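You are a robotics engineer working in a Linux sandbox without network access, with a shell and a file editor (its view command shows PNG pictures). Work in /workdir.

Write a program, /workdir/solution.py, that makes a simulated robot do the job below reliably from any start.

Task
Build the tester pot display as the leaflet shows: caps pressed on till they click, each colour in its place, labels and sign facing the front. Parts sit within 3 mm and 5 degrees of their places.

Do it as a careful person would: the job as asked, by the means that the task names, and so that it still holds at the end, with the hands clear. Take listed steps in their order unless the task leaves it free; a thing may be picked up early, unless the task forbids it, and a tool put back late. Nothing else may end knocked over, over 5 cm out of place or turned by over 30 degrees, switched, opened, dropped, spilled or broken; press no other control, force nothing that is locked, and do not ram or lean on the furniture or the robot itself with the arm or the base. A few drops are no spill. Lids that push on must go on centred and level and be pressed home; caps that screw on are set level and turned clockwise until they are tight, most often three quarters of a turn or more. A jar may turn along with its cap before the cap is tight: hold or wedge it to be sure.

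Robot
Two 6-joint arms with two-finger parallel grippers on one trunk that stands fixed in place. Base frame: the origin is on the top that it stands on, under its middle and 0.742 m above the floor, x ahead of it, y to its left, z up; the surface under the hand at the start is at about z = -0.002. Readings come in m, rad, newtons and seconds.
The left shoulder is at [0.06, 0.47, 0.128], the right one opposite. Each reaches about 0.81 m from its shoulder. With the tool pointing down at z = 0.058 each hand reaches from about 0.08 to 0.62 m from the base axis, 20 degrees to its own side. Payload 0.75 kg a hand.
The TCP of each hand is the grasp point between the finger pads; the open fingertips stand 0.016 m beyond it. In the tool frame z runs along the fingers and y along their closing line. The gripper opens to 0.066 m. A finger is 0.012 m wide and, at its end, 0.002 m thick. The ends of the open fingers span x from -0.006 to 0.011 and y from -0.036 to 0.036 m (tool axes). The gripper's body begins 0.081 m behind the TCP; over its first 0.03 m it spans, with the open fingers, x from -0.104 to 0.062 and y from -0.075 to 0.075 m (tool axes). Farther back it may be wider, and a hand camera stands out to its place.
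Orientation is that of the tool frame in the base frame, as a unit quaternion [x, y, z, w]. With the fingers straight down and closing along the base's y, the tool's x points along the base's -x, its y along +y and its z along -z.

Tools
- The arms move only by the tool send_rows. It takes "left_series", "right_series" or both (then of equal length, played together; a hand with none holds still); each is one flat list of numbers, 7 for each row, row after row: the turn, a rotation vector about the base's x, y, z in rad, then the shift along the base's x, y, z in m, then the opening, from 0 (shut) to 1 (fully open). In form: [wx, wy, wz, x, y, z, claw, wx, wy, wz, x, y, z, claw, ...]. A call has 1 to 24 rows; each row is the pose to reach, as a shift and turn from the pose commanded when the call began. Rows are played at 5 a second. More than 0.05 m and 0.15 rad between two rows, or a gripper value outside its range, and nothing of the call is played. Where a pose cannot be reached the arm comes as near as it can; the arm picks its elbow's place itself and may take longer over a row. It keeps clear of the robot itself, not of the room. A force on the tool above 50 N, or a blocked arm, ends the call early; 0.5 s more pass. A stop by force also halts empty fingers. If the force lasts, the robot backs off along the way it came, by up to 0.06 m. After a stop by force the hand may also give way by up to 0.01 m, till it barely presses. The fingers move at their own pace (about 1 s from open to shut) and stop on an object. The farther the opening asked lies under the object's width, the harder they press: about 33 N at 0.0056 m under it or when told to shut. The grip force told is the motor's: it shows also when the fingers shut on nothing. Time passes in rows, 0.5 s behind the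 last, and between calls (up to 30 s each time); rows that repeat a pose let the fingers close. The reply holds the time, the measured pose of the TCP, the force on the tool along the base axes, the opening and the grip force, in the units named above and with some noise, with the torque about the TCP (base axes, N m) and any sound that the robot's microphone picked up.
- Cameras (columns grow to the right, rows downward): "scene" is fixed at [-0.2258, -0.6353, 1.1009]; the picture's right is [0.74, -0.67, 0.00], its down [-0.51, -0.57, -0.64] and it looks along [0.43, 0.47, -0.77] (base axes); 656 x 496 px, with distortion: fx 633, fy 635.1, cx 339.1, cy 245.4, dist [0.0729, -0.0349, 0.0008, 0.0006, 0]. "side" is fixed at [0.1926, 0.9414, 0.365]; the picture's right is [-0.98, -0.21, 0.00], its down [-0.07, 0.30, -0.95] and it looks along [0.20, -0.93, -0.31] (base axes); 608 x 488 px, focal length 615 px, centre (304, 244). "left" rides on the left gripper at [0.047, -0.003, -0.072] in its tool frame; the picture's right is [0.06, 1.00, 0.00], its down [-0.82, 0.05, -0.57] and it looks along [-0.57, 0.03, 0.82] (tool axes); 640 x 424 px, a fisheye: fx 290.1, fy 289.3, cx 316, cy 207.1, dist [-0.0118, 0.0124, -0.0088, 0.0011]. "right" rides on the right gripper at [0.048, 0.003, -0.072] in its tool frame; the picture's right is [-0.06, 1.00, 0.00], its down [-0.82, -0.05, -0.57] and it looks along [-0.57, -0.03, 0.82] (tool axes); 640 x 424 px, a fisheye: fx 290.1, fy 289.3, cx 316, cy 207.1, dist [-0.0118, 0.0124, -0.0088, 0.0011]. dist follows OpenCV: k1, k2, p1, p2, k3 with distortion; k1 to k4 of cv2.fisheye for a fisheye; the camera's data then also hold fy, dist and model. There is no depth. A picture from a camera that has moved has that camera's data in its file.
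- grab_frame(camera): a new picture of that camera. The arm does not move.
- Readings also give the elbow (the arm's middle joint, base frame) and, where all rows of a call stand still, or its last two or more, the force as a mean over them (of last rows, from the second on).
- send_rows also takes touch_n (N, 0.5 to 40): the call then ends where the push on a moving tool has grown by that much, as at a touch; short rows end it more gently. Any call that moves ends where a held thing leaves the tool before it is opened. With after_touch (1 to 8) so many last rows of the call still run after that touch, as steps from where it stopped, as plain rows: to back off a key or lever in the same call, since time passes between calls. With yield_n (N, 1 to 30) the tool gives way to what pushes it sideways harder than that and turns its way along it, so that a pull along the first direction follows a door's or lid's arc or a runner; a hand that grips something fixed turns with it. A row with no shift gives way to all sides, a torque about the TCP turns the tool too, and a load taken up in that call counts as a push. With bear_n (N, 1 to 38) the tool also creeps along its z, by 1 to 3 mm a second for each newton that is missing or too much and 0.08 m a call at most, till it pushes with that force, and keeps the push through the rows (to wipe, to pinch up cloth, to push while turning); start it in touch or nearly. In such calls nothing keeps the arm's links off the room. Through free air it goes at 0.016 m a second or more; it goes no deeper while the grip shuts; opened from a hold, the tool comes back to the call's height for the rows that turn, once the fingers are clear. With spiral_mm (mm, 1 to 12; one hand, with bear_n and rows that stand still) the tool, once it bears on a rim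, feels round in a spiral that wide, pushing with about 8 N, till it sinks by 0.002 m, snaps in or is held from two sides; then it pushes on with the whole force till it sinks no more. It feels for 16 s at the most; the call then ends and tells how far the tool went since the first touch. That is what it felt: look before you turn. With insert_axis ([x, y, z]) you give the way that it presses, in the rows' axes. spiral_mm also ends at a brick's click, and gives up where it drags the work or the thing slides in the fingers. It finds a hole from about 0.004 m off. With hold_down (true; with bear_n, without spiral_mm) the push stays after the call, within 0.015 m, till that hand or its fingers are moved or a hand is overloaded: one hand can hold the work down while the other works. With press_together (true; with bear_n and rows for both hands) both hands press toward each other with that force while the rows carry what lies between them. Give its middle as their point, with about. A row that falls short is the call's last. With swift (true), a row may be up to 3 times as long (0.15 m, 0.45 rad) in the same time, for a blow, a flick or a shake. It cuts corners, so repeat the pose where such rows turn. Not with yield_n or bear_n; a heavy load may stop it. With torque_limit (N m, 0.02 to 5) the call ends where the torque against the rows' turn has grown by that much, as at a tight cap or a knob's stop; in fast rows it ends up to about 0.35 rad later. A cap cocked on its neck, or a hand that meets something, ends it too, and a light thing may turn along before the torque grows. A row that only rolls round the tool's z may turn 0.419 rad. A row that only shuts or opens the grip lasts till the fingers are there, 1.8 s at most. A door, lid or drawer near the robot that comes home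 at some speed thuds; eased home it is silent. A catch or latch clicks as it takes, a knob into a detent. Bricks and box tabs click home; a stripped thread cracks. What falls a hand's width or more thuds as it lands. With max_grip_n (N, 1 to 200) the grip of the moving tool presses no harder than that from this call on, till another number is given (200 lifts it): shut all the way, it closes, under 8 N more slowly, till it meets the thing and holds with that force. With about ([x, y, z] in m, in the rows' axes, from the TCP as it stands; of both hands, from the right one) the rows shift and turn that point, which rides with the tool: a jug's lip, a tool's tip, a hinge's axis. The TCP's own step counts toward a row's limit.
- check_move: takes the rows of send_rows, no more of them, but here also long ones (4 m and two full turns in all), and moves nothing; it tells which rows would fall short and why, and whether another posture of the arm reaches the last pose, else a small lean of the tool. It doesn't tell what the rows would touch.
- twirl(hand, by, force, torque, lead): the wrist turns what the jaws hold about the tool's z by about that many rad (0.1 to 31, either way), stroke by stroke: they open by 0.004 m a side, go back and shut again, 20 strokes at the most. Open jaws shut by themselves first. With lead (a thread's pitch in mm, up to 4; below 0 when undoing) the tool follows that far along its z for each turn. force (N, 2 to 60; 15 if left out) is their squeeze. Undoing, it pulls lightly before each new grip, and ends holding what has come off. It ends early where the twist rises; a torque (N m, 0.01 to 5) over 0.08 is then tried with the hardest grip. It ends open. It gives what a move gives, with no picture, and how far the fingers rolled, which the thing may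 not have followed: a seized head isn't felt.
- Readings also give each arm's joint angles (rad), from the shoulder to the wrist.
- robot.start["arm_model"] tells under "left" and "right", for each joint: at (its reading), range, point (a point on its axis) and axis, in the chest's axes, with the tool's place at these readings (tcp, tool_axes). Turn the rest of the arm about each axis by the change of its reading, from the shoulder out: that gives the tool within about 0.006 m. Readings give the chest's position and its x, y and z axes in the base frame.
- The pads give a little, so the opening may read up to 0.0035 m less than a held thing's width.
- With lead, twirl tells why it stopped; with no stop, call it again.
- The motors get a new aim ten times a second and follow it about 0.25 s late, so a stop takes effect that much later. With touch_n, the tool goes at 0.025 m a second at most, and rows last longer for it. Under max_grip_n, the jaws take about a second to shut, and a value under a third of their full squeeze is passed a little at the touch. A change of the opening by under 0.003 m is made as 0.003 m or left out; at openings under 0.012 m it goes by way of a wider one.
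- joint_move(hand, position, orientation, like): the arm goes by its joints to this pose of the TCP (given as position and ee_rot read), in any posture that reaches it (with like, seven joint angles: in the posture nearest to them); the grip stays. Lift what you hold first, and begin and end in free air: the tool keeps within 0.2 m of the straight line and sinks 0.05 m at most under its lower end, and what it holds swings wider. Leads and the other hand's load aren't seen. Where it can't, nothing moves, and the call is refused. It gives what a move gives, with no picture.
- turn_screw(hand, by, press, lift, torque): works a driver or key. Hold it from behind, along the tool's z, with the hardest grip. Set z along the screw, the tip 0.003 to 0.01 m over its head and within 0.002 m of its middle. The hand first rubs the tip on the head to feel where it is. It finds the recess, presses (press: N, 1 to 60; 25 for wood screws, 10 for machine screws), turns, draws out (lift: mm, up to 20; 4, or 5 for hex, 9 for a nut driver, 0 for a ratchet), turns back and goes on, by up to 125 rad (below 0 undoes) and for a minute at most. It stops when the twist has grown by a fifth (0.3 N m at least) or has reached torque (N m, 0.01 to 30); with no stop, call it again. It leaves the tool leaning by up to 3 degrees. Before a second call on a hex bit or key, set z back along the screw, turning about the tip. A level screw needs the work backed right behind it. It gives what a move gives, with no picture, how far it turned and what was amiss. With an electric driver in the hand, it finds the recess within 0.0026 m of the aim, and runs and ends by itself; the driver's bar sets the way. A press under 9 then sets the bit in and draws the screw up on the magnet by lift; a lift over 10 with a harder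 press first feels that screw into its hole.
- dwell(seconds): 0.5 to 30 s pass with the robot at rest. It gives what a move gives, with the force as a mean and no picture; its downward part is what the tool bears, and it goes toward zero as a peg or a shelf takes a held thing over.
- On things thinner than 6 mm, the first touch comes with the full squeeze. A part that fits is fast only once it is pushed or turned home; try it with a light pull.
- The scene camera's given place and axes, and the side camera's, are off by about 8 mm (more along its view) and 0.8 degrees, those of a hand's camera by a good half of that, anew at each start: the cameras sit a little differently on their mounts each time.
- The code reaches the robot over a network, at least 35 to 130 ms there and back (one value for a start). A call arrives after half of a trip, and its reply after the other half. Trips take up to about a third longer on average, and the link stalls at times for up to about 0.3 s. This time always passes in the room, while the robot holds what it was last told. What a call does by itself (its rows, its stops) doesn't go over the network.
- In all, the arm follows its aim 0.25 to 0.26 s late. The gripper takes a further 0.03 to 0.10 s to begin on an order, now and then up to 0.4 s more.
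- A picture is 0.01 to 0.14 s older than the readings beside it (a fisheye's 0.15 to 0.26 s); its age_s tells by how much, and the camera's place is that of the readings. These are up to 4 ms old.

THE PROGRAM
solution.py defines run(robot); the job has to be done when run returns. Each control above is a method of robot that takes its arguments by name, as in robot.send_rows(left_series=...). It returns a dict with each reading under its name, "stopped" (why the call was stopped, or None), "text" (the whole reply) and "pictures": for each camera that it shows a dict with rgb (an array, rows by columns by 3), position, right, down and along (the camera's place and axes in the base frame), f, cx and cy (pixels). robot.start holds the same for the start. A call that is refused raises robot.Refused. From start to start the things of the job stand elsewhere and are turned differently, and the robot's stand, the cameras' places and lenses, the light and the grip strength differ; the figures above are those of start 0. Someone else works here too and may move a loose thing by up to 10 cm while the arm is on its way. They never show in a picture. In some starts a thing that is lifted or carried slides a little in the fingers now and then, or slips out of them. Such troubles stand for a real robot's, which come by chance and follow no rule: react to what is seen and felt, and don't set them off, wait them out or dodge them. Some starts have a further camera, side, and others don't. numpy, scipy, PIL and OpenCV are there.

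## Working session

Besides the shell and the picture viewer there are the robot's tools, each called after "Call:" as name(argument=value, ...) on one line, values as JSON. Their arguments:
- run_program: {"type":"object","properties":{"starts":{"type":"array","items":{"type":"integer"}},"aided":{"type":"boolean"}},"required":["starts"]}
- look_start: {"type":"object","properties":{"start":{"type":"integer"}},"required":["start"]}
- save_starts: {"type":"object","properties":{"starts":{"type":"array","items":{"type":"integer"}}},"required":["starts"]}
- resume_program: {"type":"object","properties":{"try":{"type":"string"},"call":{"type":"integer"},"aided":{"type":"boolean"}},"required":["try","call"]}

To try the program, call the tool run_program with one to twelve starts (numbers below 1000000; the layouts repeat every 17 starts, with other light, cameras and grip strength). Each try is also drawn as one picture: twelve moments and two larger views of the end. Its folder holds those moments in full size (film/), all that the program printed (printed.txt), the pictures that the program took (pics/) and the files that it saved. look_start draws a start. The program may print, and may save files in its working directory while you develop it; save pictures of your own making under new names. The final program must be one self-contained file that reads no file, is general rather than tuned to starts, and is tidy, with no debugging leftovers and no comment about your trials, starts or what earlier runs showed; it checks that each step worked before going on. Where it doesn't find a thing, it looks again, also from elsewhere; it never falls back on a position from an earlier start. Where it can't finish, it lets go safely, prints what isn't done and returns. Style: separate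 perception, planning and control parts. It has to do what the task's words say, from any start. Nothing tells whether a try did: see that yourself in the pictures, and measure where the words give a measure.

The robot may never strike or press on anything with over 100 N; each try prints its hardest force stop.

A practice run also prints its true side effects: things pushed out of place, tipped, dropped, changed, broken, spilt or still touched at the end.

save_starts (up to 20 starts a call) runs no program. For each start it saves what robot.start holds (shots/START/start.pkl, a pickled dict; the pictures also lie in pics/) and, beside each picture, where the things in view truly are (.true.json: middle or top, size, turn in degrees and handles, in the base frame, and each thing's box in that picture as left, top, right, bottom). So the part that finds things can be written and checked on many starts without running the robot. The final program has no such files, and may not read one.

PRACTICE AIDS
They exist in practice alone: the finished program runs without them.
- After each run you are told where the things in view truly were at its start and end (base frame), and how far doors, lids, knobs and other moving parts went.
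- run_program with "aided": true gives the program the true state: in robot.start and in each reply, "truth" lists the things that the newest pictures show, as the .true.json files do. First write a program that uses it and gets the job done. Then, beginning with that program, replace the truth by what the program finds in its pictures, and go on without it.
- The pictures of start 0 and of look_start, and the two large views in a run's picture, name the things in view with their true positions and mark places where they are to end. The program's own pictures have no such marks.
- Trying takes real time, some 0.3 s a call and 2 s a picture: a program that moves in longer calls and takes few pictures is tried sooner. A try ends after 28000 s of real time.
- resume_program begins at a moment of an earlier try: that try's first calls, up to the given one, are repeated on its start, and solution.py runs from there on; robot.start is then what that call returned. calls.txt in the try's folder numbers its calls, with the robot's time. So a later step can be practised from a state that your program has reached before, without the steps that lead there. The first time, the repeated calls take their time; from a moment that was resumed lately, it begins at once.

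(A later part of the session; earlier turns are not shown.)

```bash
cd /workdir && grep -n "STEP arch" runs/032_start4/trace.txt | head -3; awk '/STEP arch/{f=1} f' runs/032_start4/trace.txt | cut -c1-190 | head -50; cat runs/032_start4/printed.txt | tail -12
```

```text
428:1387 2066s STEP arch left 2.1   tilt 55
1387 2066s STEP arch left 2.1   tilt 55
1393 2080s   track arch score 0.46 (0.58 0.46 0.41) moved [-0.7 0.5 -0.7 0.1 0.0 -0.1]
1397 2084s   track arch score 0.37 (0.44 0.37 0.42) moved [2.4 0.1 -0.1 -0.0 -0.2 -0.2]
1399 2086s   gap 18.1 hold off [0.1 -0.4 -0.1 -0.2 -0.0 0.0]
1405 2097s   held 0.24 0.35 8 [-1.1 0.0 -0.3 0.1 -1.0 0.4] [-5.9 0.0 4.6 0.1 -1.7 -0.4] SLID
1405 2097s   display 0.00 0 [0.0 0.0 0.0 0.0 0.0 -0.0] [1010.1 1007.9 1002.2]
1405 2097s SETBACK the base is not where it was
1408 2100s snapshot cpu 122
1423 2130s   base 0.1576062567681562 [0.1 -0.2 0.1 -0.1 -0.0 0.1]
1423 2130s SETBACK the base is not where it was
1426 2133s snapshot cpu 123
1438 2150s   base 0.198663501325735 [0.1 0.1 0.3 0.1 0.0 0.0]
1438 2150s SETBACK the base is not where it was
1441 2154s snapshot cpu 124
1455 2179s   base 0.2182998072233584 [0.1 0.1 0.3 -0.0 -0.0 0.0]
1455 2179s SETBACK the base is not where it was
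1458 2182s snapshot cpu 125
1471 2206s   base 0.21420638608456358 [0.2 -0.0 0.1 -0.0 -0.1 0.0]
1471 2206s SETBACK the base is not where it was
1474 2209s snapshot cpu 125
1487 2232s   base 0.20624770253480976 [0.1 0.1 0.0 0.1 -0.1 0.1]
1487 2232s SETBACK the base is not where it was
1490 2236s snapshot cpu 126
1504 2261s   base 0.2145515816335768 [0.2 0.1 0.3 0.0 -0.0 0.0]
1504 2261s SETBACK the base is not where it was
1507 2264s snapshot cpu 127
1520 2288s   base 0.21346062168997762 [0.3 0.0 0.1 -0.1 -0.0 0.0]
1520 2288s SETBACK the base is not where it was
1523 2291s snapshot cpu 128
1530 2307s   held 0.14 0.15 11 [0.7 -0.0 0.4 -0.1 0.8 0.2] [8.9 0.1 6.6 -0.1 -0.1 0.4] 
1534 2311s   held 0.17 0.16 13 [0.5 -0.1 -0.6 -0.2 0.2 -0.9] [8.4 0.0 6.3 -0.1 -1.0 0.2] 
1535 2312s   lower [0.3 -0.8 5.2 0.3 -0.5 6.4] [1.8]
1536 2313s   lower [0.5 -1.0 2.3 0.5 -1.0 3.4] [2.2]
1537 2314s   lower [0.8 -1.4 1.7 0.8 -1.2 2.7] [4.5]
1539 2315s   held 0.17 0.23 12 [-0.2 0.0 -0.1 0.1 -0.1 -0.1] [-1.0 -0.0 -0.3 -0.1 -0.9 0.5] SLID
1539 2315s   height [3.3 1.9]
1545 2321s   held 0.21 0.21 18 [-0.1 -0.0 0.1 -0.2 -0.1 0.5] [0.4 -0.0 -2.8 -0.1 -0.6 0.2] 
1546 2322s   lower [0.3 -0.2 5.6 0.3 -0.7 5.9] [0.6]
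1547 2323s   lower [0.5 -0.7 3.4 0.5 -0.8 3.7] [4.6]
1548 2324s   lower [0.3 -0.9 2.1 0.3 -0.8 2.5] [8.4]
1550 2325s   held 0.21 0.25 13 [0.5 -0.1 0.5 -0.2 0.7 0.1] [2.8 0.5 0.9 0.7 0.6 -0.9] SLID
1550 2325s   height [-1.5 0.5]
Setback: the base is not where it was.
Setback: the base is not where it was.
Setback: the base is not where it was.
Setback: the base is not where it was.
Setback: the base is not where it was.
Setback: the base is not where it was.
Setback: the base is not where it was.
Setback: the base is not where it was.
Not done: arch, sign.
cpu 129
```

```bash
cd /workdir && cat runs/032_start8/printed.txt | tail -22; grep -n "SETBACK\|STEP" runs/032_start8/trace.txt | cut -c1-150; cat dev/rep.py
```

```text
Setback: the left arm was stopped: stopped in row 8 (left hand): the held thing left the tool; the commanded pose is now the measured one.
Setback: the base is not where it was.
Setback: the base is not where it was.
Setback: the right arm was stopped: stopped in row 10 (right hand): the held thing left the tool; the commanded pose is now the measured one.
Setback: no way was found to take the short shelf to its place.
Setback: no way was found to take the short shelf to its place.
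Setback: no way was found to take the short shelf to its place.
Setback: no way was found to take the short shelf to its place.
Setback: no way was found to take the short shelf to its place.
Not done: short shelf, pink, grey, arch, sign.
cpu 51
3:167 267s STEP red left 0.0   tilt 0
21:200 331s STEP orange left 0.0   tilt 0
38:235 380s STEP yellow left 0.1   tilt 10
43:248 398s SETBACK the left arm was stopped: stopped in row 8 (left hand): the held thing left the tool; the commanded pose is now the measured one
47:294 469s STEP yellow left 0.1   tilt 10
64:328 512s STEP green left 0.2   tilt 20
90:374 577s STEP short post right 0.0   tilt 0
111:410 618s STEP short post right 0.5   tilt 30
131:448 674s STEP long shelf right 0.8   tilt 20
153:486 721s STEP cap right 1.1   tilt 0
185:541 787s STEP cap right 2.0   tilt 30
217:601 866s STEP teal left 0.0   tilt 0
237:634 902s STEP blue left 0.0   tilt 0
257:669 947s STEP purple left 0.1   tilt 10
284:716 1011s STEP blue left 0.0   tilt 0
307:764 1076s STEP long post right 0.2   tilt 20
330:804 1126s STEP long post right 1.1   tilt 42
360:854 1183s STEP short shelf right 3.9   tilt 55
366:875 1217s SETBACK the base is not where it was
369:893 1250s SETBACK the base is not where it was
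374:911 1281s SETBACK the right arm was stopped: stopped in row 10 (right hand): the held thing left the tool; the commanded pose is now the measured 
378:940 1327s SETBACK no way was found to take the short shelf to its place
380:942 1330s SETBACK no way was found to take the short shelf to its place
382:944 1332s SETBACK no way was found to take the short shelf to its place
384:946 1334s SETBACK no way was found to take the short shelf to its place
386:948 1336s SETBACK no way was found to take the short shelf to its place
"""load look snapshots of a run"""
from pt import *
import json,glob,os
RESUME=None
exec(open('/workdir/dev/hooks.py').read()); TRACE=lambda *a,**k:None
np.set_printoptions(linewidth=200,suppress=True,precision=2,floatmode='maxprec')
_L={}
def allpics(run): return sorted([f for f in glob.glob(f'/workdir/runs/{run}/pics/*.json') if 'true' not in f and ('left' in f or 'right' in f)],key=lambda f:int(os.path.basename(f).split('_')[0]))
def readpic(f):
    P=json.load(open(f)); P['rgb']=cv2.imread(f[:-4]+'png')[...,::-1].copy(); return f.split('_')[-1][:-5],P
def pic(run,n):
    L=looks(run); return readpic(allpics(run)[L.index(n)-len(L)])
def lenses(run):
    if run not in _L: _L[run]={s:Lens(readpic(([f for f in allpics(run) if s in f] or [f'/workdir/start0/pics/000_{s}.json'])[0])[1]) for s in('left','right')}
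    return _L[run]
def snap(run,n,tag='look'): return _load(f'/workdir/runs/{run}/snap/{tag}{n:04d}.pkl',None,lenses(run))
def getlook(run,n,job=None):
    j=snap(run,n); side,P=pic(run,n); a=j.arms[side]; o=j.other(a)
    return j,a,a.eye.view(P,a.gap,arm_solids(o.linkage,o.joints))
def looks(run): return sorted(int(f[-8:-4]) for f in glob.glob(f'/workdir/runs/{run}/snap/look*.pkl'))
def overlay(j,v,things=None,s=2):
    im=None
    for t in things if things is not None else j.scene.things:
        a=[a for a in j.arms.values() if a.held is t]; pose=(v.tool if a[0].side==v.side else a[0].tool)@invert(a[0].hold) if a else t.pose
        im=draw(v,t.shape,pose,j.scene.solids(t),im,s,(255,0,255) if a else (255,0,0))
    return im if im is not None else cv2.resize((255*(v.rgb/255.)**.7).astype(np.uint8),None,fx=s,fy=s)
def steps(run): return sorted(int(f[-8:-4]) for f in glob.glob(f'/workdir/runs/{run}/snap/step*.pkl'))
def survey_views(run):
    L=looks(run); j=snap(run,L[0]) if L else snap(run,steps(run)[0],'step'); F=allpics(run); F=F[:len(F)-len(L)][-36:]; V=[]
    for i,f in enumerate(F):
        side,P=readpic(f); a=j.arms[side]; o=j.other(a)
        V.append(a.eye.view(P,.02 if i in(28,29,34,35) else .066,arm_solids(o.linkage,o.home)))
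    return j,V
def truth(run): return pickle.load(open(f'/workdir/runs/{run}/truth.pkl','rb'))
if __name__=='__main__':
    run=sys.argv[1]; bare=sys.argv[2]=='b'; ns=list(map(int,sys.argv[3:])); ims=[]; s=2 if len(ns)<=1 else 1
    for n in ns:
        j,a,v=getlook(run,n); ims.append(overlay(j,v,[] if bare else None,s)[::-1,::-1].copy())
    show(ims,min(2,len(ims)))
```

```bash
cd /workdir/dev && python rep.py 032_start4 o 1393 1397 1405 1423 && cp ../view/a.png ../view/b.png; sed -n 358,380p ../runs/032_start8/trace.txt | cut -c1-200; ls ../runs/032_start8/snap | tail -32 | tr '\n' ' '; cat ../src/30_view.py
```

```text
854 1183s   misfit long post 0.66 61 [0.2 -0.1 -0.4 0.1 0.1 -0.0] 0.7
854 1183s snapshot cpu 45
854 1183s STEP short shelf right 3.9   tilt 55
859 1192s   track short shelf score 0.70 (0.81 0.60 0.58) moved [0.4 -0.0 -0.2 0.1 -0.2 0.0]
863 1196s   track short shelf score 0.65 (0.77 0.56 0.49) moved [0.1 -0.1 -0.2 -0.0 0.0 -0.1]
867 1201s   gap 53.4 hold off [-0.3 -1.4 -2.1 0.2 0.4 -0.3]
875 1217s   held 0.68 0.69 94 [-0.1 -0.1 -0.6 -0.2 0.2 0.4] [-0.1 -0.1 -0.7 -0.2 0.2 0.4] 
875 1217s   display 0.00 0 [0.0 0.0 0.0 0.0 0.0 -0.0] [1008.9 1006.7 1002.2]
875 1217s SETBACK the base is not where it was
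878 1220s snapshot cpu 45
893 1250s   base 0.31514633922593627 [-0.2 0.7 0.1 -0.1 -0.0 0.2]
893 1250s SETBACK the base is not where it was
896 1253s snapshot cpu 46
908 1272s   base 0.3570425345617687 [-0.1 0.5 -0.1 0.1 0.0 0.2]
908 1272s snapshot cpu 47
911 1281s     > send_rows heard: thud | stopped in row 10 (right hand): the held thing left the tool; the commanded pose is now the measured one
911 1281s SETBACK the right arm was stopped: stopped in row 10 (right hand): the held thing left the tool; the commanded pose is now the measured one
914 1284s snapshot cpu 47
927 1304s   traces short shelf 0.65 [418.9 -319.3 9.6] 180 0.54 [437.9 -323.7 9.4] 180 0.47 [418.9 -319.3 -0.4] 0
940 1327s   traces short shelf 0.69 [419.0 -319.1 9.4] 180 0.56 [439.9 -324.1 9.3] 180 0.52 [456.6 -328.0 9.2] 180
940 1327s SETBACK no way was found to take the short shelf to its place
942 1330s snapshot cpu 49
942 1330s SETBACK no way was found to take the short shelf to its place
look0940.pkl step0167.pkl step0200.pkl step0235.pkl step0251.pkl step0328.pkl step0360.pkl step0374.pkl step0410.pkl step0448.pkl step0486.pkl step0523.pkl step0541.pkl step0578.pkl step0601.pkl step0634.pkl step0669.pkl step0701.pkl step0716.pkl step0750.pkl step0764.pkl step0804.pkl step0854.pkl step0878.pkl step0896.pkl step0908.pkl step0914.pkl step0942.pkl step0944.pkl step0946.pkl step0948.pkl step0950.pkl 

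# ======================================================================================
# Perception: pictures and edge fits
# ======================================================================================

class Lens:
    """The fisheye of a hand camera."""

    FIELD = 62 * DEG

    def __init__(self, picture):
        self.focal = np.array([picture["f"], picture.get("fy", picture["f"])])
        self.centre = np.array([picture["cx"], picture["cy"]])
        self.distortion = np.array(picture["dist"], float)[:4]
        self.height, self.width = picture["rgb"].shape[:2]
        self.rays = self.ray(np.dstack(np.meshgrid(np.arange(self.width), np.arange(self.height))))
        self.rays = self.rays.astype(np.float32)

    def _stretch(self, angle):
        square, (a, b, c, d) = np.minimum(angle * angle, 2.5), self.distortion.tolist()
        return 1 + square * (a + square * (b + square * (c + square * d)))

    def project(self, points):
        across = np.sqrt(points[..., 0] ** 2 + points[..., 1] ** 2) + 1e-9
        angle = np.arctan2(across, points[..., 2])
        scale = angle * self._stretch(angle) / across
        return points[..., :2] * scale[..., None] * self.focal.astype(points.dtype) + self.centre.astype(points.dtype)

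    def ray(self, pixels):
        flat = (pixels - self.centre) / self.focal
        angle = radius = np.linalg.norm(flat, axis=-1, keepdims=True) + 1e-9
        for _ in range(5):
            angle = radius / self._stretch(angle)
        return np.concatenate([flat / radius * np.sin(angle), np.cos(angle)], -1)

    def covered(self, corners, margin):
        """Pixels behind the convex hull of some points of the camera's frame."""
        corners = unit(corners)
        front = unit(corners.mean(0))
        right = unit(np.cross([0, 1, 0], front))
        flat = corners @ np.c_[right, np.cross(front, right)] / np.maximum(corners @ front, 0.02)[:, None]
        hull = corners[cv2.convexHull(flat.astype(np.float32), returnPoints=False)[:, 0]]
        walls = unit(np.cross(hull, np.roll(hull, 1, 0)))
        walls *= np.sign(walls @ front)[:, None]
        inside = (self.rays[::2, ::2] @ walls.T.astype(np.float32)).min(-1) > -margin
        return cv2.resize(inside.astype(np.uint8), (self.width, self.height)) > 0


def sample(image, pixels, outside=0):
    """Values of an image at an array of pixel places."""
    flat = np.asarray(pixels, np.float32).reshape(-1, 2)
    count = len(flat)
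    rows = np.resize(flat, (count // 1024 + 1, 1024, 2)) if count else np.zeros((1, 1024, 2), np.float32)
    values = cv2.remap(image, rows, None, cv2.INTER_LINEAR, borderValue=outside)
    return values.reshape((-1,) + image.shape[2:])[:count].reshape(np.shape(pixels)[:-1] + image.shape[2:])


@dataclass(eq=False)
class View:
    """One picture of a hand camera, with the arm's state at that moment."""
    side: str
    lens: Lens
    rgb: np.ndarray
    read_joints: np.ndarray
    gap: float
    pose: np.ndarray = None
    tool: np.ndarray = None
    clear: np.ndarray = None
    white: np.ndarray = None
    screens: Solids = field(default_factory=Solids)
    edge_fields: dict = field(default_factory=dict)

    @property
    def eye(self):
        return self.pose[:3, 3]

    def project(self, points):
        pose = self.pose.astype(points.dtype)
        return self.lens.project((points - pose[:3, 3]) @ pose[:3, :3])

    def colours(self, points):
        """The colours seen at some points, as shares of white."""
        return sample(self.rgb, self.project(points)) / self.white

    def shows(self, points, others=None):
        """Which points are in the picture, with nothing in front of them."""
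        seen = sample(self.clear, self.project(points)) > 254
        screens = self.screens if others is None else self.screens + others
        seen[seen] = ~screens.hide(self.eye, points[seen])
        return seen


class EdgeEvidence:
    """Where a picture has edges close to those of a shape at a given pose."""

    CHOICES = 3

    def __init__(self, shape, pose, view, others, reach):
        points, pieces, darker = shape.outline(carry(invert(pose), view.eye))
        seen = view.shows(carry(pose, points), others)
        points, pieces, darker = points[seen], pieces[seen], darker[seen]
        moved = view.project(carry(pose, points + 1e-4 * np.r_[np.zeros((1, 3)), np.eye(3)][:, None]))
        self.pixels, slopes = moved[0], (moved[1:] - moved[0]) / 1e-4
        along = np.einsum("nk,kni->ni", pieces, slopes)
        self.normals = unit(along)[:, ::-1] * [1, -1]
        pull = np.einsum("kni,ni->nk", slopes, self.normals)
        self.jacobian = np.c_[pull, np.cross(points, pull)]
        self.weights = np.minimum(np.linalg.norm(along, axis=1) / 4, 1)
        self.offsets, self.strengths = self._search(view, np.sign((pull * darker).sum(1)), reach)

    def _search(self, view, darker, reach):
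        steps = np.arange(-reach - 2, reach + 2.1, 0.5)
        lines = self.pixels[:, None] + steps[:, None] * self.normals[:, None]
        beside = 1.2 * (self.normals[:, ::-1] * [1, -1])[:, None]
        profile = sum(sample(view.rgb, lines + k * beside).astype(np.float32) for k in (-1, 0, 1)) / 3
        profile = (profile[:, :-2] + profile[:, 1:-1] + profile[:, 2:]) / 3
        change = profile[:, 4:] - profile[:, :-4]
        grey = change.mean(-1)
        size = np.sqrt(grey ** 2 + 1.5 * ((change - grey[..., None]) ** 2).sum(-1))
        size = np.where(darker[:, None] * grey > 0, 0.15 * size, size)
        usable = sample(view.clear, lines[:, 4:-4]) > 254
        before, peak, after = size[:, :-2], size[:, 1:-1], size[:, 2:]
        floor = 2.5 + 0.035 * profile[:, 3:-3].mean(-1)
        strength = np.where((peak >= before) & (peak > after) & usable, peak ** 2 / (peak ** 2 + floor ** 2), 0)
        strength *= np.sqrt(peak / (peak.max(1, keepdims=True, initial=0) + 1e-6))
        place = steps[4:-4] + 0.25 * (before - after) / np.minimum(before - 2 * peak + after, -1e-6)
        best = np.argsort(-strength, 1)[:, :self.CHOICES]
        strength = np.take_along_axis(strength, best, 1)
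        return np.where(strength > 0, np.take_along_axis(place, best, 1), 0), strength

    def match(self, twist, spread):
        """For each sample, how far the likeliest edge lies from it and how much that counts."""
        misses = self.offsets - (self.jacobian @ twist)[:, None]
        trust = self.strengths / (1 + (misses / spread) ** 2) ** 2
        rows, best = np.arange(len(misses)), trust.argmax(1)
        return misses[rows, best], trust[rows, best] * self.weights

    def equations(self, twist, spread, wobble):
        """Normal equations of the pose, loosened by how much the camera's own pose may wobble."""
        misses, trust = self.match(twist, spread)
        weighted = self.jacobian.T * trust / max(0.5 * spread, 0.7) ** 2
        matrix = weighted @ self.jacobian
        loosen = np.linalg.inv(np.eye(6) + matrix * wobble ** 2)
        return loosen @ matrix, loosen @ (weighted @ misses)


@dataclass
class Fit:
    pose: np.ndarray
    information: np.ndarray
    support: float
    amount: float

    def spread(self, point=(0, 0, 0)):
        """Uncertainty of a point of the thing, along the thing's axes."""
        lever = np.c_[np.eye(3), np.cross(np.eye(3), point).T]
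        return np.sqrt(np.diag(lever @ np.linalg.inv(self.information + np.eye(6)) @ lever.T))


def freedom(x, y, z, about_x, about_y, about_z):
    """How far a pose may be off, in millimetres and degrees."""
    return np.array([x * MM, y * MM, z * MM, about_x * DEG, about_y * DEG, about_z * DEG])


def fit_pose(shape, pose, views, leeway, others=None, reaches=(8, 4, 2), expected=None, frame=None,
             wobble=freedom(0.25, 0.25, 0.25, 0.1, 0.1, 0.1)):
    """Move a shape onto the edges in some pictures.

    `leeway` tells how far it may be from the expected pose, along the axes of `frame`
    (by default its own). The fit's support is the share of its visible edges that were found.
    """
    expected = pose if expected is None else expected
    frame = expected if frame is None else frame
    for reach in reaches:
        evidence = [EdgeEvidence(shape, pose, view, others, reach) for view in views]
        evidence = [each for each in evidence if len(each.weights) > 3]
        local = invert(frame) @ pose
        adjoint = np.kron(np.eye(2), local[:3, :3])
        adjoint[:3, 3:] = np.cross(local[:3, 3], local[:3, :3].T).T
        prior = adjoint / leeway[:, None]
        strayed = to_twist(invert(frame) @ pose @ invert(expected) @ frame) / leeway
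        twist, information = np.zeros(6), np.zeros((6, 6))
        for spread in np.geomspace(reach, max(0.4 * reach, 1.2), 5):
            terms = [each.equations(twist, spread, wobble) for each in evidence]
            information = sum((matrix for matrix, _ in terms), np.zeros((6, 6)))
            pull = sum(vector for _, vector in terms) - prior.T @ (strayed + prior @ twist)
            twist = twist + np.linalg.solve(information + prior.T @ prior, pull)
        pose = pose @ from_twist(twist)
    amount = sum(each.weights.sum() for each in evidence)
    found = sum(each.match(twist, 2.0)[1].sum() for each in evidence)
    return Fit(pose, (information + information.T) / 2, found / (amount + 3), amount)


def edge_field(view, blur):
    """Edge directions as doubled angles, weighted by how clear each edge is, and blurred."""
    if blur not in view.edge_fields:
        red, green, blue = cv2.split(cv2.GaussianBlur(view.rgb.astype(np.float32), (0, 0), 0.9))
        grey = (red + green + blue) / 3
        xx = yy = xy = 0
        for channel in (grey, 1.2 * (red - grey), 1.2 * (green - grey), 1.2 * (blue - grey)):
            dx, dy = (cv2.Sobel(channel, cv2.CV_32F, a, b, scale=0.25) for a, b in ((1, 0), (0, 1)))
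            xx, yy, xy = xx + dx * dx, yy + dy * dy, xy + dx * dy
        energy = xx + yy
        ridge = energy / (cv2.dilate(energy, np.ones((5, 5))) + 1e-6)
        scale = ridge * (view.clear > 0) / (energy + (2.5 + 0.035 * grey) ** 2)
        blurred = cv2.GaussianBlur(cv2.merge([(xx - yy) * scale, 2 * xy * scale]), (0, 0), blur)
        view.edge_fields[blur] = np.uint8(np.clip(blurred * max(1.3, 0.8 * blur) * 100 + 128.5, 0, 255))
    return view.edge_fields[blur]


def edge_agreement(view, blur, start, end):
    """How well the picture's edges run along short pieces between pixels, and how much each piece counts."""
    dx, dy = np.moveaxis(end - start, -1, 0)
    square = dx * dx + dy * dy + 1e-9
    value = (sample(edge_field(view, blur), start) - np.float32(128)) / 100
    weight = np.minimum(np.sqrt(square), 1.5) * (sample(view.clear, start) > 254)
    return weight * (value[..., 0] * (dy * dy - dx * dx) - 2 * value[..., 1] * dx * dy) / square, weight


def edge_scores(shape, poses, views, blur, round_thing=False, samples=40):
    """How well the edges of a shape agree with the pictures, for many poses at once."""
    found, possible = np.zeros(len(poses)), np.zeros(len(poses))
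    middle = shape.edges[:, 0].mean(0)
    centres, sight = carry(poses, middle[None])[:, 0], 0.5 + np.ptp(shape.edges[:, 0])
    for view in views:
        pixels = view.project(centres)
        index = np.flatnonzero((np.abs(pixels - view.lens.centre) < view.lens.centre + 30).all(1)
                               & (np.linalg.norm(centres - view.eye, axis=1) < sight))
        if not len(index):
            continue
        placed = poses[index]
        eyes = np.einsum("nij,ni->nj", placed[:, :3, :3], view.eye - centres[index])
        if round_thing:
            placed = placed @ turn(2, np.arctan2(eyes[:, 1], eyes[:, 0]))
            eyes = np.c_[np.hypot(eyes[:, 0], eyes[:, 1]), 0 * index, eyes[:, 2]]
        groups = np.round(unit(eyes) * 3.5) @ [1, 16, 256]
        placed = (invert(view.pose) @ placed).astype(np.float32)
        for group in np.unique(groups):
            members = np.flatnonzero(groups == group)
            points, pieces, _ = shape.outline(middle + np.median(eyes[members], 0))
            pick = np.unique(np.linspace(0, len(points) - 1, samples).astype(int))[:len(points)]
            ends = np.r_[points[pick], points[pick] + 0.3 * pieces[pick]].astype(np.float32)
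            for chunk in np.array_split(members, len(members) // 3000 + 1):
                pixels = view.lens.project(carry(placed[chunk], ends))
                agreement, weight = edge_agreement(view, blur, *np.split(pixels, 2, axis=1))
                found[index[chunk]] += agreement.sum(1)
                possible[index[chunk]] += weight.sum(1)
    return found / (possible + 0.4 * samples)


def grid(*spans):
    """All combinations of values from -limit to limit, for (limit, step) pairs."""
    axes = [np.arange(-round(limit / step), round(limit / step) + 1) * step for limit, step in spans]
    return [axis.ravel() for axis in np.meshgrid(*axes, indexing="ij")]
```

View /workdir/view/b.png

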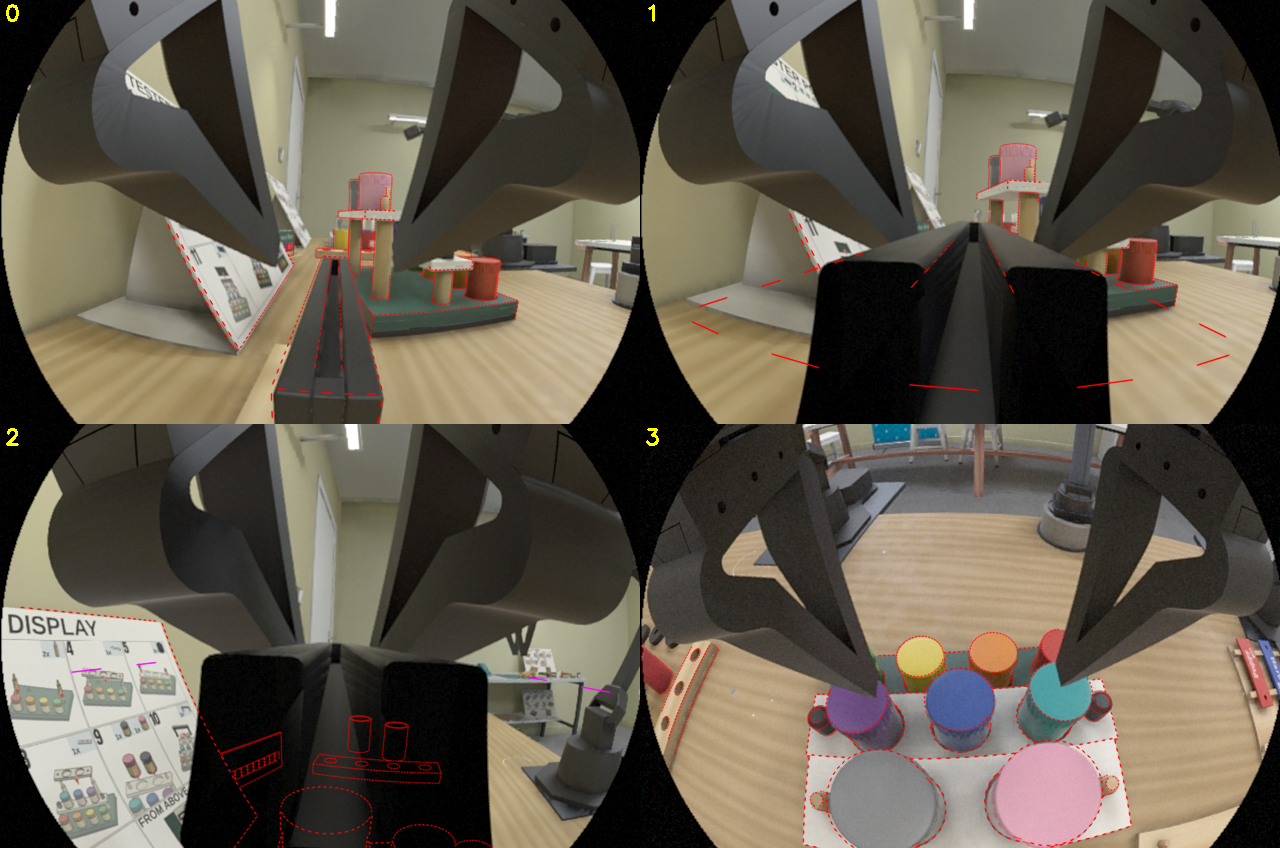

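```bash
cd /workdir && ls -t dev | head -30 | tr '\n' ' '; echo; cat dev/fake.py; cat src/40_search.py
```

```text
ft.sh fake.py hooks.py ed.py rep.py stats.py jm3.py st2.py st1.py kp.py servo_exp.py __pycache__ sv.py jm2.py jm1.py dim7.py stiff.py dim6.py load.py strip.py plan1.py t9.py cal1.py t8.py det2.py det1.py col2.py col1.py dim5.py v2.py 
"""Offline stand-in: python fake.py LAYOUT [skip=N] [stop=N] [drop:name:rest] [move:name] [base:N] [slide:name] [spin:name]"""
import sys,os,json,pickle,time
os.environ['OMP_NUM_THREADS']=os.environ['OPENBLAS_NUM_THREADS']='1'
s=int(sys.argv[1]); OPT=dict(a.split('=') for a in sys.argv[2:] if '=' in a); TR=[a.replace('_',' ').split(':') for a in sys.argv[2:] if ':' in a]
d='/workdir/runs/fake%s'%OPT.get('tag',''); os.system(f'rm -rf {d}'); os.makedirs(d+'/pics'); os.chdir(d)
exec(compile(open('/workdir/solution.py').read(),'/workdir/solution.py','exec'))
K={k.name:k for k in [BASE,POT,CAP,ARCH,SIGN,RACK,CUP,LEAFLET,*POSTS.values(),*SHELVES.values()]}
rng=np.random.default_rng(int(OPT.get('seed',0)))
c=pickle.load(open(f'/workdir/data/scene{s}.pkl','rb')); TAB=c['table']; ST=pickle.load(open(f'/workdir/shots/{s}/start.pkl','rb'))
def flat(k,p): return p if k=='leaflet' else shift(*p[:2,3],TAB+Scene.RAISED.get(K[k],0))@turn(2,heading(p))
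W=[Thing(K[k],flat(k,p),n) for k,p,n,f in c['things']]; base=W[0]; STEPS=leaflet_steps()
for t in pickle.load(open(f'/workdir/data/survey{s}.pkl','rb'))['start']['truth']:
    m=next(v for v in t.values() if isinstance(v,list) and len(v)==3)
    if t['name']=='short post' and all(np.hypot(*(w.pose[:2,3]-m[:2]))>.02 for w in W): W.append(Thing(K['short post'],shift(*m[:2],TAB),'short post'))
FIX=sum((Scene.STANDS[t.kind].at(t.pose) for t in W if t.kind in Scene.STANDS),Solids())
def paint(t,p):
    k=t.kind; col=np.tile(PAINTS.get(t.name,k.colours[0]),(len(p),1)); x,y,z=p.T; top=z>k.height-3e-4
    def hole(cx,cy,r,f): col[top&(np.hypot(x-cx,y-cy)<r)]*=f
    if k is POT: col[(np.abs(np.arctan2(x,-y))<LABEL_ANGLE)&(z>.009)&(z<.036)]=CREAM
    if k is BASE:
        for a in row_of(4): hole(a,FRONT_ROW,RECESS_RADIUS,.7)
        for (a,b),g in itertools.product((SHORT_SOCKET,LONG_SOCKET),(-1,1)): hole(a*g,b,SOCKET_RADIUS,.3)
    if 'shelf' in k.name:
        n=3 if 'long' in k.name else 2
        for a in row_of(n): hole(a,0,RECESS_RADIUS,.8)
        for g in(-1,1): col[np.hypot(x-g*(.105 if n==3 else .073),y)<.0055]*=.5
    if k is RACK:
        for a in RACK_HOLES: hole(a,0,.0116,.5)
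    if k is ARCH: col[top&(np.abs(y)<.0026)&(np.abs(x)<.077)]*=.3
    if k is SIGN:
        for a,q in zip(SWATCHES,PAINTS.values()): col[(y<-.0019)&(np.abs(x-a)<.0068)&(z>.0175)&(z<.0345)]=q
    return col
def render(lens,C):
    R=(lens.rays@C[:3,:3].T.astype(np.float32)).reshape(-1,3); e=C[:3,3]
    D=np.where(R[:,2]<-1e-3,(TAB-e[2])/np.minimum(R[:,2],-1e-3),9.); im=np.where((D<2)[:,None],np.float32([.82,.62,.52]),np.float32([.6,.6,.5]))
    for t in W+[None]:
        S=t.solids if t else FIX
        for P,h,dr in zip(S.poses,S.halves,S.drums):
            v=P[:3,3]-e; n=np.linalg.norm(v); r=np.linalg.norm(h)
            I=np.flatnonzero(R@np.float32(v/n)>np.sqrt(1-(r/n)**2)) if r<n else np.arange(len(R))
            o=-v@P[:3,:3]; u=R[I]@P[:3,:3]+1e-9; a,b=(-h-o)/u,(h-o)/u; lo,hi=np.minimum(a,b),np.maximum(a,b)
            if dr:
                A=(u[:,:2]**2).sum(1); Bq=u[:,:2]@o[:2]; q=Bq**2-A*(o[:2]@o[:2]-h[0]**2); q=np.sign(q)*np.sqrt(np.abs(q)); lo[:,0]=(-Bq-q)/A; hi[:,0]=(-Bq+q)/A; lo[:,1]=-9; hi[:,1]=9
            T=lo.max(1); ok=(T<hi.min(1))&(T>0)&(T<D[I]); I,T,u,ax=I[ok],T[ok],u[ok],lo[ok].argmax(1); p=o+T[:,None]*u
            N=np.eye(3)[ax]*np.sign(p)
            if dr: N[ax==0]=unit(p[ax==0]*[1,1,0])
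            sh=.72+.28*(N@P[:3,:3].T)@[.25,.15,.95]; D[I]=T
            im[I]=sh[:,None]*(paint(t,carry(invert(t.pose)@P,p)) if t else [.85,.72,.45])
    im=cv2.GaussianBlur(im.reshape(lens.rays.shape)*215,(0,0),.8); return np.uint8(np.clip(im,0,255))
class Robot:
    class Refused(Exception): pass
    def __init__(r):
        r.t=0; r.n=0; r.A={}; r.masks={}; r.worst=0
        for h in('left','right'):
            L=Linkage(h); q=L.solve(tool_reading(ST,h)); r.A[h]=dict(L=L,q=q,aim=q.copy(),gap=.066,held=None,lens=Lens(ST['pictures'][h]),M=invert(tool_reading(ST,h))@pose_of(ST['pictures'][h]))
        r.start=dict(r.read(),pictures=ST['pictures'])
    def read(r,stopped=None,heard=None):
        o=dict(clock=r.t,stopped=stopped,text='heard: snap' if heard else '',heard=heard); r.n+=1
        for h,a in r.A.items():
            T=a['L'].tool(a['q']); o.update({h+'_position':T[:3,3].round(4),h+'_ee_rot':Rotation.from_matrix(T[:3,:3]).as_quat().round(3),h+'_finger_gap':a['gap'],h+'_contact_force':[0,0,0]})
        return o
    def trouble(r,what,name):
        t=next((t for t in TR if t[0]==what and t[1]==name),None)
        if t: TR.remove(t); print('   !!',t)
        return t
    def free(r,t,pose,c,rad):
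        O=sum((w.solids for w in W if w is not t and not (t is base and w.seat is not None)),FIX+robot_solids(TAB))
        for i in range(3000):
            p=shift(*(c+rad*(1+i/1500)*unit(rng.normal(size=2))*rng.uniform(.3,1)-carry(pose,t.kind.middle)[:2]))@pose
            if O.distance(carry(p,t.kind.skin)).min()>.006: return p
        return t.pose
    def go(r,h,aim):
        a=r.A[h]; L=a['L']; g=L.weight_torques(aim); mid=np.array([0,4+3.6*g[1],1.7*g[2],17*g[3],1+5*g[4],0])/1e3; half=np.array([2.8,10+1.6*abs(g[1]),2.3*abs(g[2]),1.9,3.3,2.8])/1e3
        a['aim']=aim; a['q']=np.clip(a['q'],aim+mid-half,aim+mid+half)+rng.normal(0,3e-4,6); T=L.tool(a['q']); t=a['held']; r.t+=.2
        if t: t.pose=T@a['rel']
        for w in W:
            if np.linalg.norm(w.middle-T[:3,3])<.35 and not w.held:
                cs,rs=hand_balls(a['gap']); dd=min(w.solids.distance(carry(T,finger_points(a['gap']))).min(),(w.solids.distance(carry(T,cs))-rs).min())
                if dd<-.002 and not(w.kind is CAP and a['gap']<.001): print('   !! HIT',r.n,h,w.name,round(dd*1e3,1))
                if np.linalg.norm(w.middle-T[:3,3])<.09 and r.trouble('move',w.name): w.pose=r.free(w,w.pose@turn(2,rng.normal(0,.4)),w.middle[:2],.1)
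        if t and np.linalg.norm(T[:3,3]-a['at'])>.1:
            if r.trouble('slide',t.name): a['rel']=shift(.002,0,.003)@turn(1,.1)@a['rel']
            if r.trouble('spin',t.name): a['rel']=a['rel']@turn(2,.15)
            if r.trouble('base',t.name):
                base.pose=r.free(base,base.pose@turn(2,rng.normal(0,.15)),base.middle[:2],.08)
                for w in W:
                    if w.seat is not None: w.pose=base.pose@w.seat
            if k:=r.trouble('drop',t.name):
                t.pose=r.free(t,shift(z=TAB)@turn(2,rng.uniform(0,7))@t.kind.rests[int(k[2])],T[:2,3],.06); t.held=False; a['held']=None; a['gap']=0.; return 'the held thing left the tool'
    def grip(r,h,g):
        a=r.A[h]; T=a['L'].tool(a['q']); t=a['held']
        if t and g>a['gap']+.002:
            a['held']=None; a['gap']=g
            if all(b['held'] is not t for b in r.A.values()):
                t.held=False; st=min((x for x in STEPS if x.kind is t.kind),key=lambda x:np.linalg.norm((base.pose@x.seat-t.pose)[:3,3])); e=invert(base.pose@st.seat)@t.pose
                if np.linalg.norm(e[:3,3])<.004: t.seat=st.seat@turn(2,heading(e) if t.kind.period==0 else np.round(heading(e)/np.pi)*np.pi); t.pose=base.pose@t.seat
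                else:
                    print('   released',t.name,'at',t.pose[:3,3]*1e3,'lean %.0f'%(lean(t.pose)/DEG))
                    if t.upright: t.pose=shift(*t.pose[:2,3],TAB)@turn(2,heading(t.pose))
        elif not t:
            for w in W:
                if w.kind in GRIPS and g<a['gap']:
                    ys=np.arange(-33,33.1,.25)*1e-3; ins=w.solids.distance(carry(T,np.c_[0*ys+.003,ys,0*ys+.011]))<=0
                    if ins.any() and np.ptp(ys[ins])>g and np.ptp(ys[ins])<a['gap']+.001:
                        a.update(held=w,gap=np.ptp(ys[ins])-.001,rel=shift(y=-ys[ins].mean())@invert(T)@w.pose,at=T[:3,3]); w.held=True; w.seat=None; return
            a['gap']=g
    def send_rows(r,**k):
        h='left' if 'left_series' in k else 'right'; rows=np.reshape(k[h+'_series'],(-1,7)); a=r.A[h]; O=a['L'].tool(a['aim']); last=O
        assert 1<=len(rows)<=24 and np.isfinite(rows).all()
        for w in rows:
            T=make_pose(Rotation.from_rotvec(w[:3]).as_matrix()@O[:3,:3],O[:3,3]+w[3:6]); e=to_twist(invert(last)@T); last=T
            assert np.linalg.norm(e[:3])<=.05 and np.linalg.norm(e[3:])<=.15 and 0<=w[6]<=1,e
            st=r.go(h,a['L'].solve(T))
            if st: a['aim']=a['q']; return r.read(st)
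            r.grip(h,w[6]*.066)
        r.t+=.6; return r.read()
    def joint_move(r,hand,position,orientation,like):
        a=r.A[hand]; st=r.go(hand,a['L'].solve(make_pose(Rotation.from_quat(orientation).as_matrix(),position))); r.t+=.6; heard=None
        for w in W:
            if w.kind is CAP and a['gap']<.001 and w.checked and w.solids.distance(carry(a['L'].tool(a['q']),finger_points(0))).min()<-.003: heard='snap'; w.checked=False
        return r.read(st,heard)
    def dwell(r,seconds): r.t+=seconds; return r.read()
    def grab_frame(r,camera):
        a=r.A[camera]; C=a['L'].tool(a['q'])@a['M']; im=render(a['lens'],C); key=camera,round(a['gap'],4); r.n+=1
        if key not in r.masks: r.masks[key]=np.any([a['lens'].covered(carry(invert(a['M']),x),0) for x in finger_hulls(a['gap'])],0)
        im[r.masks[key]]=30
        if r.n<170: im[:14,280:360]=215
        P=dict({k:v for k,v in ST['pictures'][camera].items() if k in('f','fy','cx','cy','dist')},position=C[:3,3].tolist(),right=C[:3,0].tolist(),down=C[:3,1].tolist(),along=C[:3,2].tolist())
        json.dump(P,open('pics/%03d_%s.json'%(r.n,camera),'w'),default=list); cv2.imwrite('pics/%03d_%s.png'%(r.n,camera),im[...,::-1])
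        return dict(pictures={camera:dict(P,rgb=im)},text='')
_survey=Job.survey
def survey(j):
    if 'skip' not in OPT: return _survey(j)
    for a in j.arms.values(): a.relax(); j.leave(a); a.eye.white[:]=215
    sc=j.scene; sc.set_base(base.pose.copy()); sc.fixtures+=FIX; sc.clutter=Solids(**c['clutter']); sc.bare_spots=c['bare']
    for w in W[1:]: sc.things.append(Thing(w.kind,w.pose.copy(),w.name,w.kind is POT))
    sc.fence_in(sc.of(LEAFLET))
    for st in j.steps[:int(OPT['skip'])]:
        i=next(i for i,w in enumerate(W) if w.name==st.name and w.seat is None)
        for t in(W[i],sc.things[i]): t.seat=st.seat; t.pose=base.pose@st.seat
        j.placed[st]=sc.things[i]
    j.steps=j.steps[:int(OPT.get('stop',99))]; j.reviewed='stop' in OPT
Job.survey=survey
R=Robot(); run(R)
print('t %.0f calls %d seated %d/19'%(R.t,R.n,sum(w.seat is not None for w in W)),'labels',np.round([heading(w.seat)/DEG for w in W if w.kind is POT and w.seat is not None],1),'held',[a['held'].name for a in R.A.values() if a['held']])


# ======================================================================================
# Perception: finding things
# ======================================================================================

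def likeness(colours, wanted):
    """From 0 to 1: how much each colour is like each wanted one, in hue more than in lightness."""
    colours, wanted = colours + np.float32(0.1), np.array(wanted, np.float32) + np.float32(0.1)
    norms, wanted_norms = np.sqrt(np.einsum("nk,nk->n", colours, colours))[:, None], np.linalg.norm(wanted, axis=1)
    tolerance = 0.055 + 0.25 * np.arccos(np.minimum(wanted.sum(1) / wanted_norms / 3 ** 0.5, 1))
    hue = 1 - colours @ wanted.T / (norms * wanted_norms)
    return np.exp(-hue / tolerance ** 2 - (np.log(norms / wanted_norms) / 0.55) ** 2)


def colour_agreement(points, views, wanted):
    """For each point and wanted colour, how well the pictures agree that it has this colour."""
    points = points.astype(np.float32)
    total, count = np.zeros((len(points), len(wanted))), np.full((len(points), 1), 0.3)
    for view in views:
        offsets = points - view.eye.astype(np.float32)
        near = np.flatnonzero(np.einsum("nk,nk->n", offsets, offsets) < 0.55 ** 2)
        near = near[sample(view.clear, view.project(points[near])) > 254]
        total[near] += likeness(view.colours(points[near]), wanted)
        count[near] += 1
    return total / count


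class Area:
    """A rectangle of the table in which to search."""

    def __init__(self, x, y, half_x, half_y=None):
        self.centre, self.half = np.array([x, y]), np.array([half_x, half_y or half_x])

    def spots(self, step, margin=0.0):
        """A grid over the area, and its shape."""
        counts = np.round((self.half + margin) / step).astype(int)
        return self.centre + np.stack(grid(*((count * step, step) for count in counts)), 1), 2 * counts + 1


WORKSPACE = Area(0.39, 0.0, 0.39, 0.68)


def colour_search(kind, rest, views, area, others):
    """The poses, for one way of resting, at which the colours fit a kind best, and how well they fit."""
    step = np.clip(kind.reach / 5, 2.5 * MM, 4 * MM) if kind.reach < 0.15 else 7 * MM
    count = 2000 if kind.stands_out else 30000
    probes = carry(rest, kind.probes)
    middle = np.r_[probes[:, :2].mean(0), 0]
    probes -= middle
    spots, size = area.spots(step, margin=np.linalg.norm(probes[:, :2], axis=1).max())
    maps = {}
    for level in np.unique(np.round(probes[:, 2], 3)):
        points = np.c_[spots, np.full(len(spots), level)]
        agreement = colour_agreement(points, views, kind.colours).max(1).astype(np.float32).reshape(size)
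        agreement -= 0.6 * kind.stands_out * cv2.blur(agreement, (int(2 * kind.reach / step) + 8,) * 2)
        likely = np.flatnonzero(agreement > 0.08)
        agreement.flat[likely[others.distance(points[likely]) < 2 * MM]] = 0
        maps[level] = agreement
    period = kind.period if abs(rest[2, 2]) > 0.999 or kind is LEAFLET else 2 * np.pi
    yaws = np.linspace(0, period, max(1, int(period * kind.reach / step / 1.5)), endpoint=False)
    inside = (np.abs(spots - area.centre) <= area.half + step / 2).all(1)
    found = []
    for yaw in yaws:
        score = sum(cv2.warpAffine(maps[np.round(z, 3)], np.array([[1, 0, -y / step], [0, 1, -x / step]]), size[::-1])
                    for x, y, z in carry(turn(2, yaw), probes)).ravel() * inside / len(probes)
        best = np.flatnonzero(score > 0.08)
        found.append(np.c_[spots[best], np.full(len(best), yaw), score[best]][np.argsort(-score[best])[:count]])
    found = np.concatenate(found)
    x, y, yaw, scores = found[np.argsort(-found[:, 3])[:count]].T
    return shift(x, y) @ turn(2, yaw) @ shift(*-middle) @ rest, scores


def views_of(kind, pose, views, most=8):
    """The nearest of the views that show a fair part of a thing."""
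    points = carry(pose, kind.skin[::len(kind.skin) // 12 + 1])
    good = [view for view in views if (sample(view.clear, view.project(points)) > 254).mean() > 0.25]
    return sorted(good, key=lambda view: np.linalg.norm(view.eye - points.mean(0)))[:most]


def overlaps(kind, pose, others):
    return (others.distance(carry(pose, (kind.skin + 0.1 * kind.middle) / 1.1)) < -MM).mean() > 0.2


def level_frame(kind, pose):
    return shift(*carry(pose, kind.middle))


def search(kind, rests, views, area, others):
    """Poses at which a kind may be, and how well colours and edges speak for each."""
    poses, scores = [], []
    for rest in rests:
        placed, hues = colour_search(kind, rest, views, area, others)
        round_thing = kind.period == 0 and abs(rest[2, 2]) > 0.999
        poses.append(placed)
        scores.append(edge_scores(kind.shape, placed, views, 2.5, round_thing, samples=30) * np.sqrt(hues))
    return np.concatenate(poses), np.concatenate(scores)


def credit(kind, fit, views, others):
    """From 0 to 1: how surely a fit shows a thing of this kind."""
    hue = colour_agreement(carry(fit.pose, kind.probes), views, kind.colours).max(1).mean()
    if kind is SIGN:
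        swatches = np.c_[SWATCHES, np.tile([-2 * MM, 26 * MM], (len(SWATCHES), 1))]
        hue = np.diag(colour_agreement(carry(fit.pose, swatches), views, list(PAINTS.values()))).mean()
    found = possible = 0
    for view in views:
        points, pieces, _ = kind.shape.outline(carry(invert(fit.pose), view.eye))
        seen = view.shows(carry(fit.pose, points), others)
        agreement, weight = edge_agreement(view, 1.2, *(view.project(carry(fit.pose, ends[seen]))
                                                        for ends in (points, points + 0.3 * pieces)))
        found, possible = found + agreement.sum(), possible + weight.sum()
    DBG.append((fit.support, found / (possible + 8), hue))  #dev
    return np.sqrt(fit.support * max(found, 0) / (possible + 8)) * min(1, 0.4 + 1.2 * hue)


def best_fits(kind, poses, scores, views, others, leeway, tries):
    """Fits of a kind at the likeliest of some poses, each with a score from 0 to 1, the best first."""
    middles, found = carry(poses, kind.middle[None])[:, 0], []
    while len(found) < tries and scores.max(initial=0) > 0.04:
        best = scores.argmax()
        alike = np.abs(wrap(heading(poses) - heading(poses[best]), kind.period or 2 * np.pi)) < 0.5
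        scores[(np.linalg.norm(middles - middles[best], axis=1) < 18 * MM) & (alike | (kind.period == 0))] = 0
        if overlaps(kind, poses[best], others):
            continue
        close = views_of(kind, poses[best], views)
        fit = fit_pose(kind.shape, poses[best], close, leeway, others, frame=level_frame(kind, poses[best]))
        found.append((credit(kind, fit, close, others), fit))
    return sorted(found, key=lambda each: -each[0])
```

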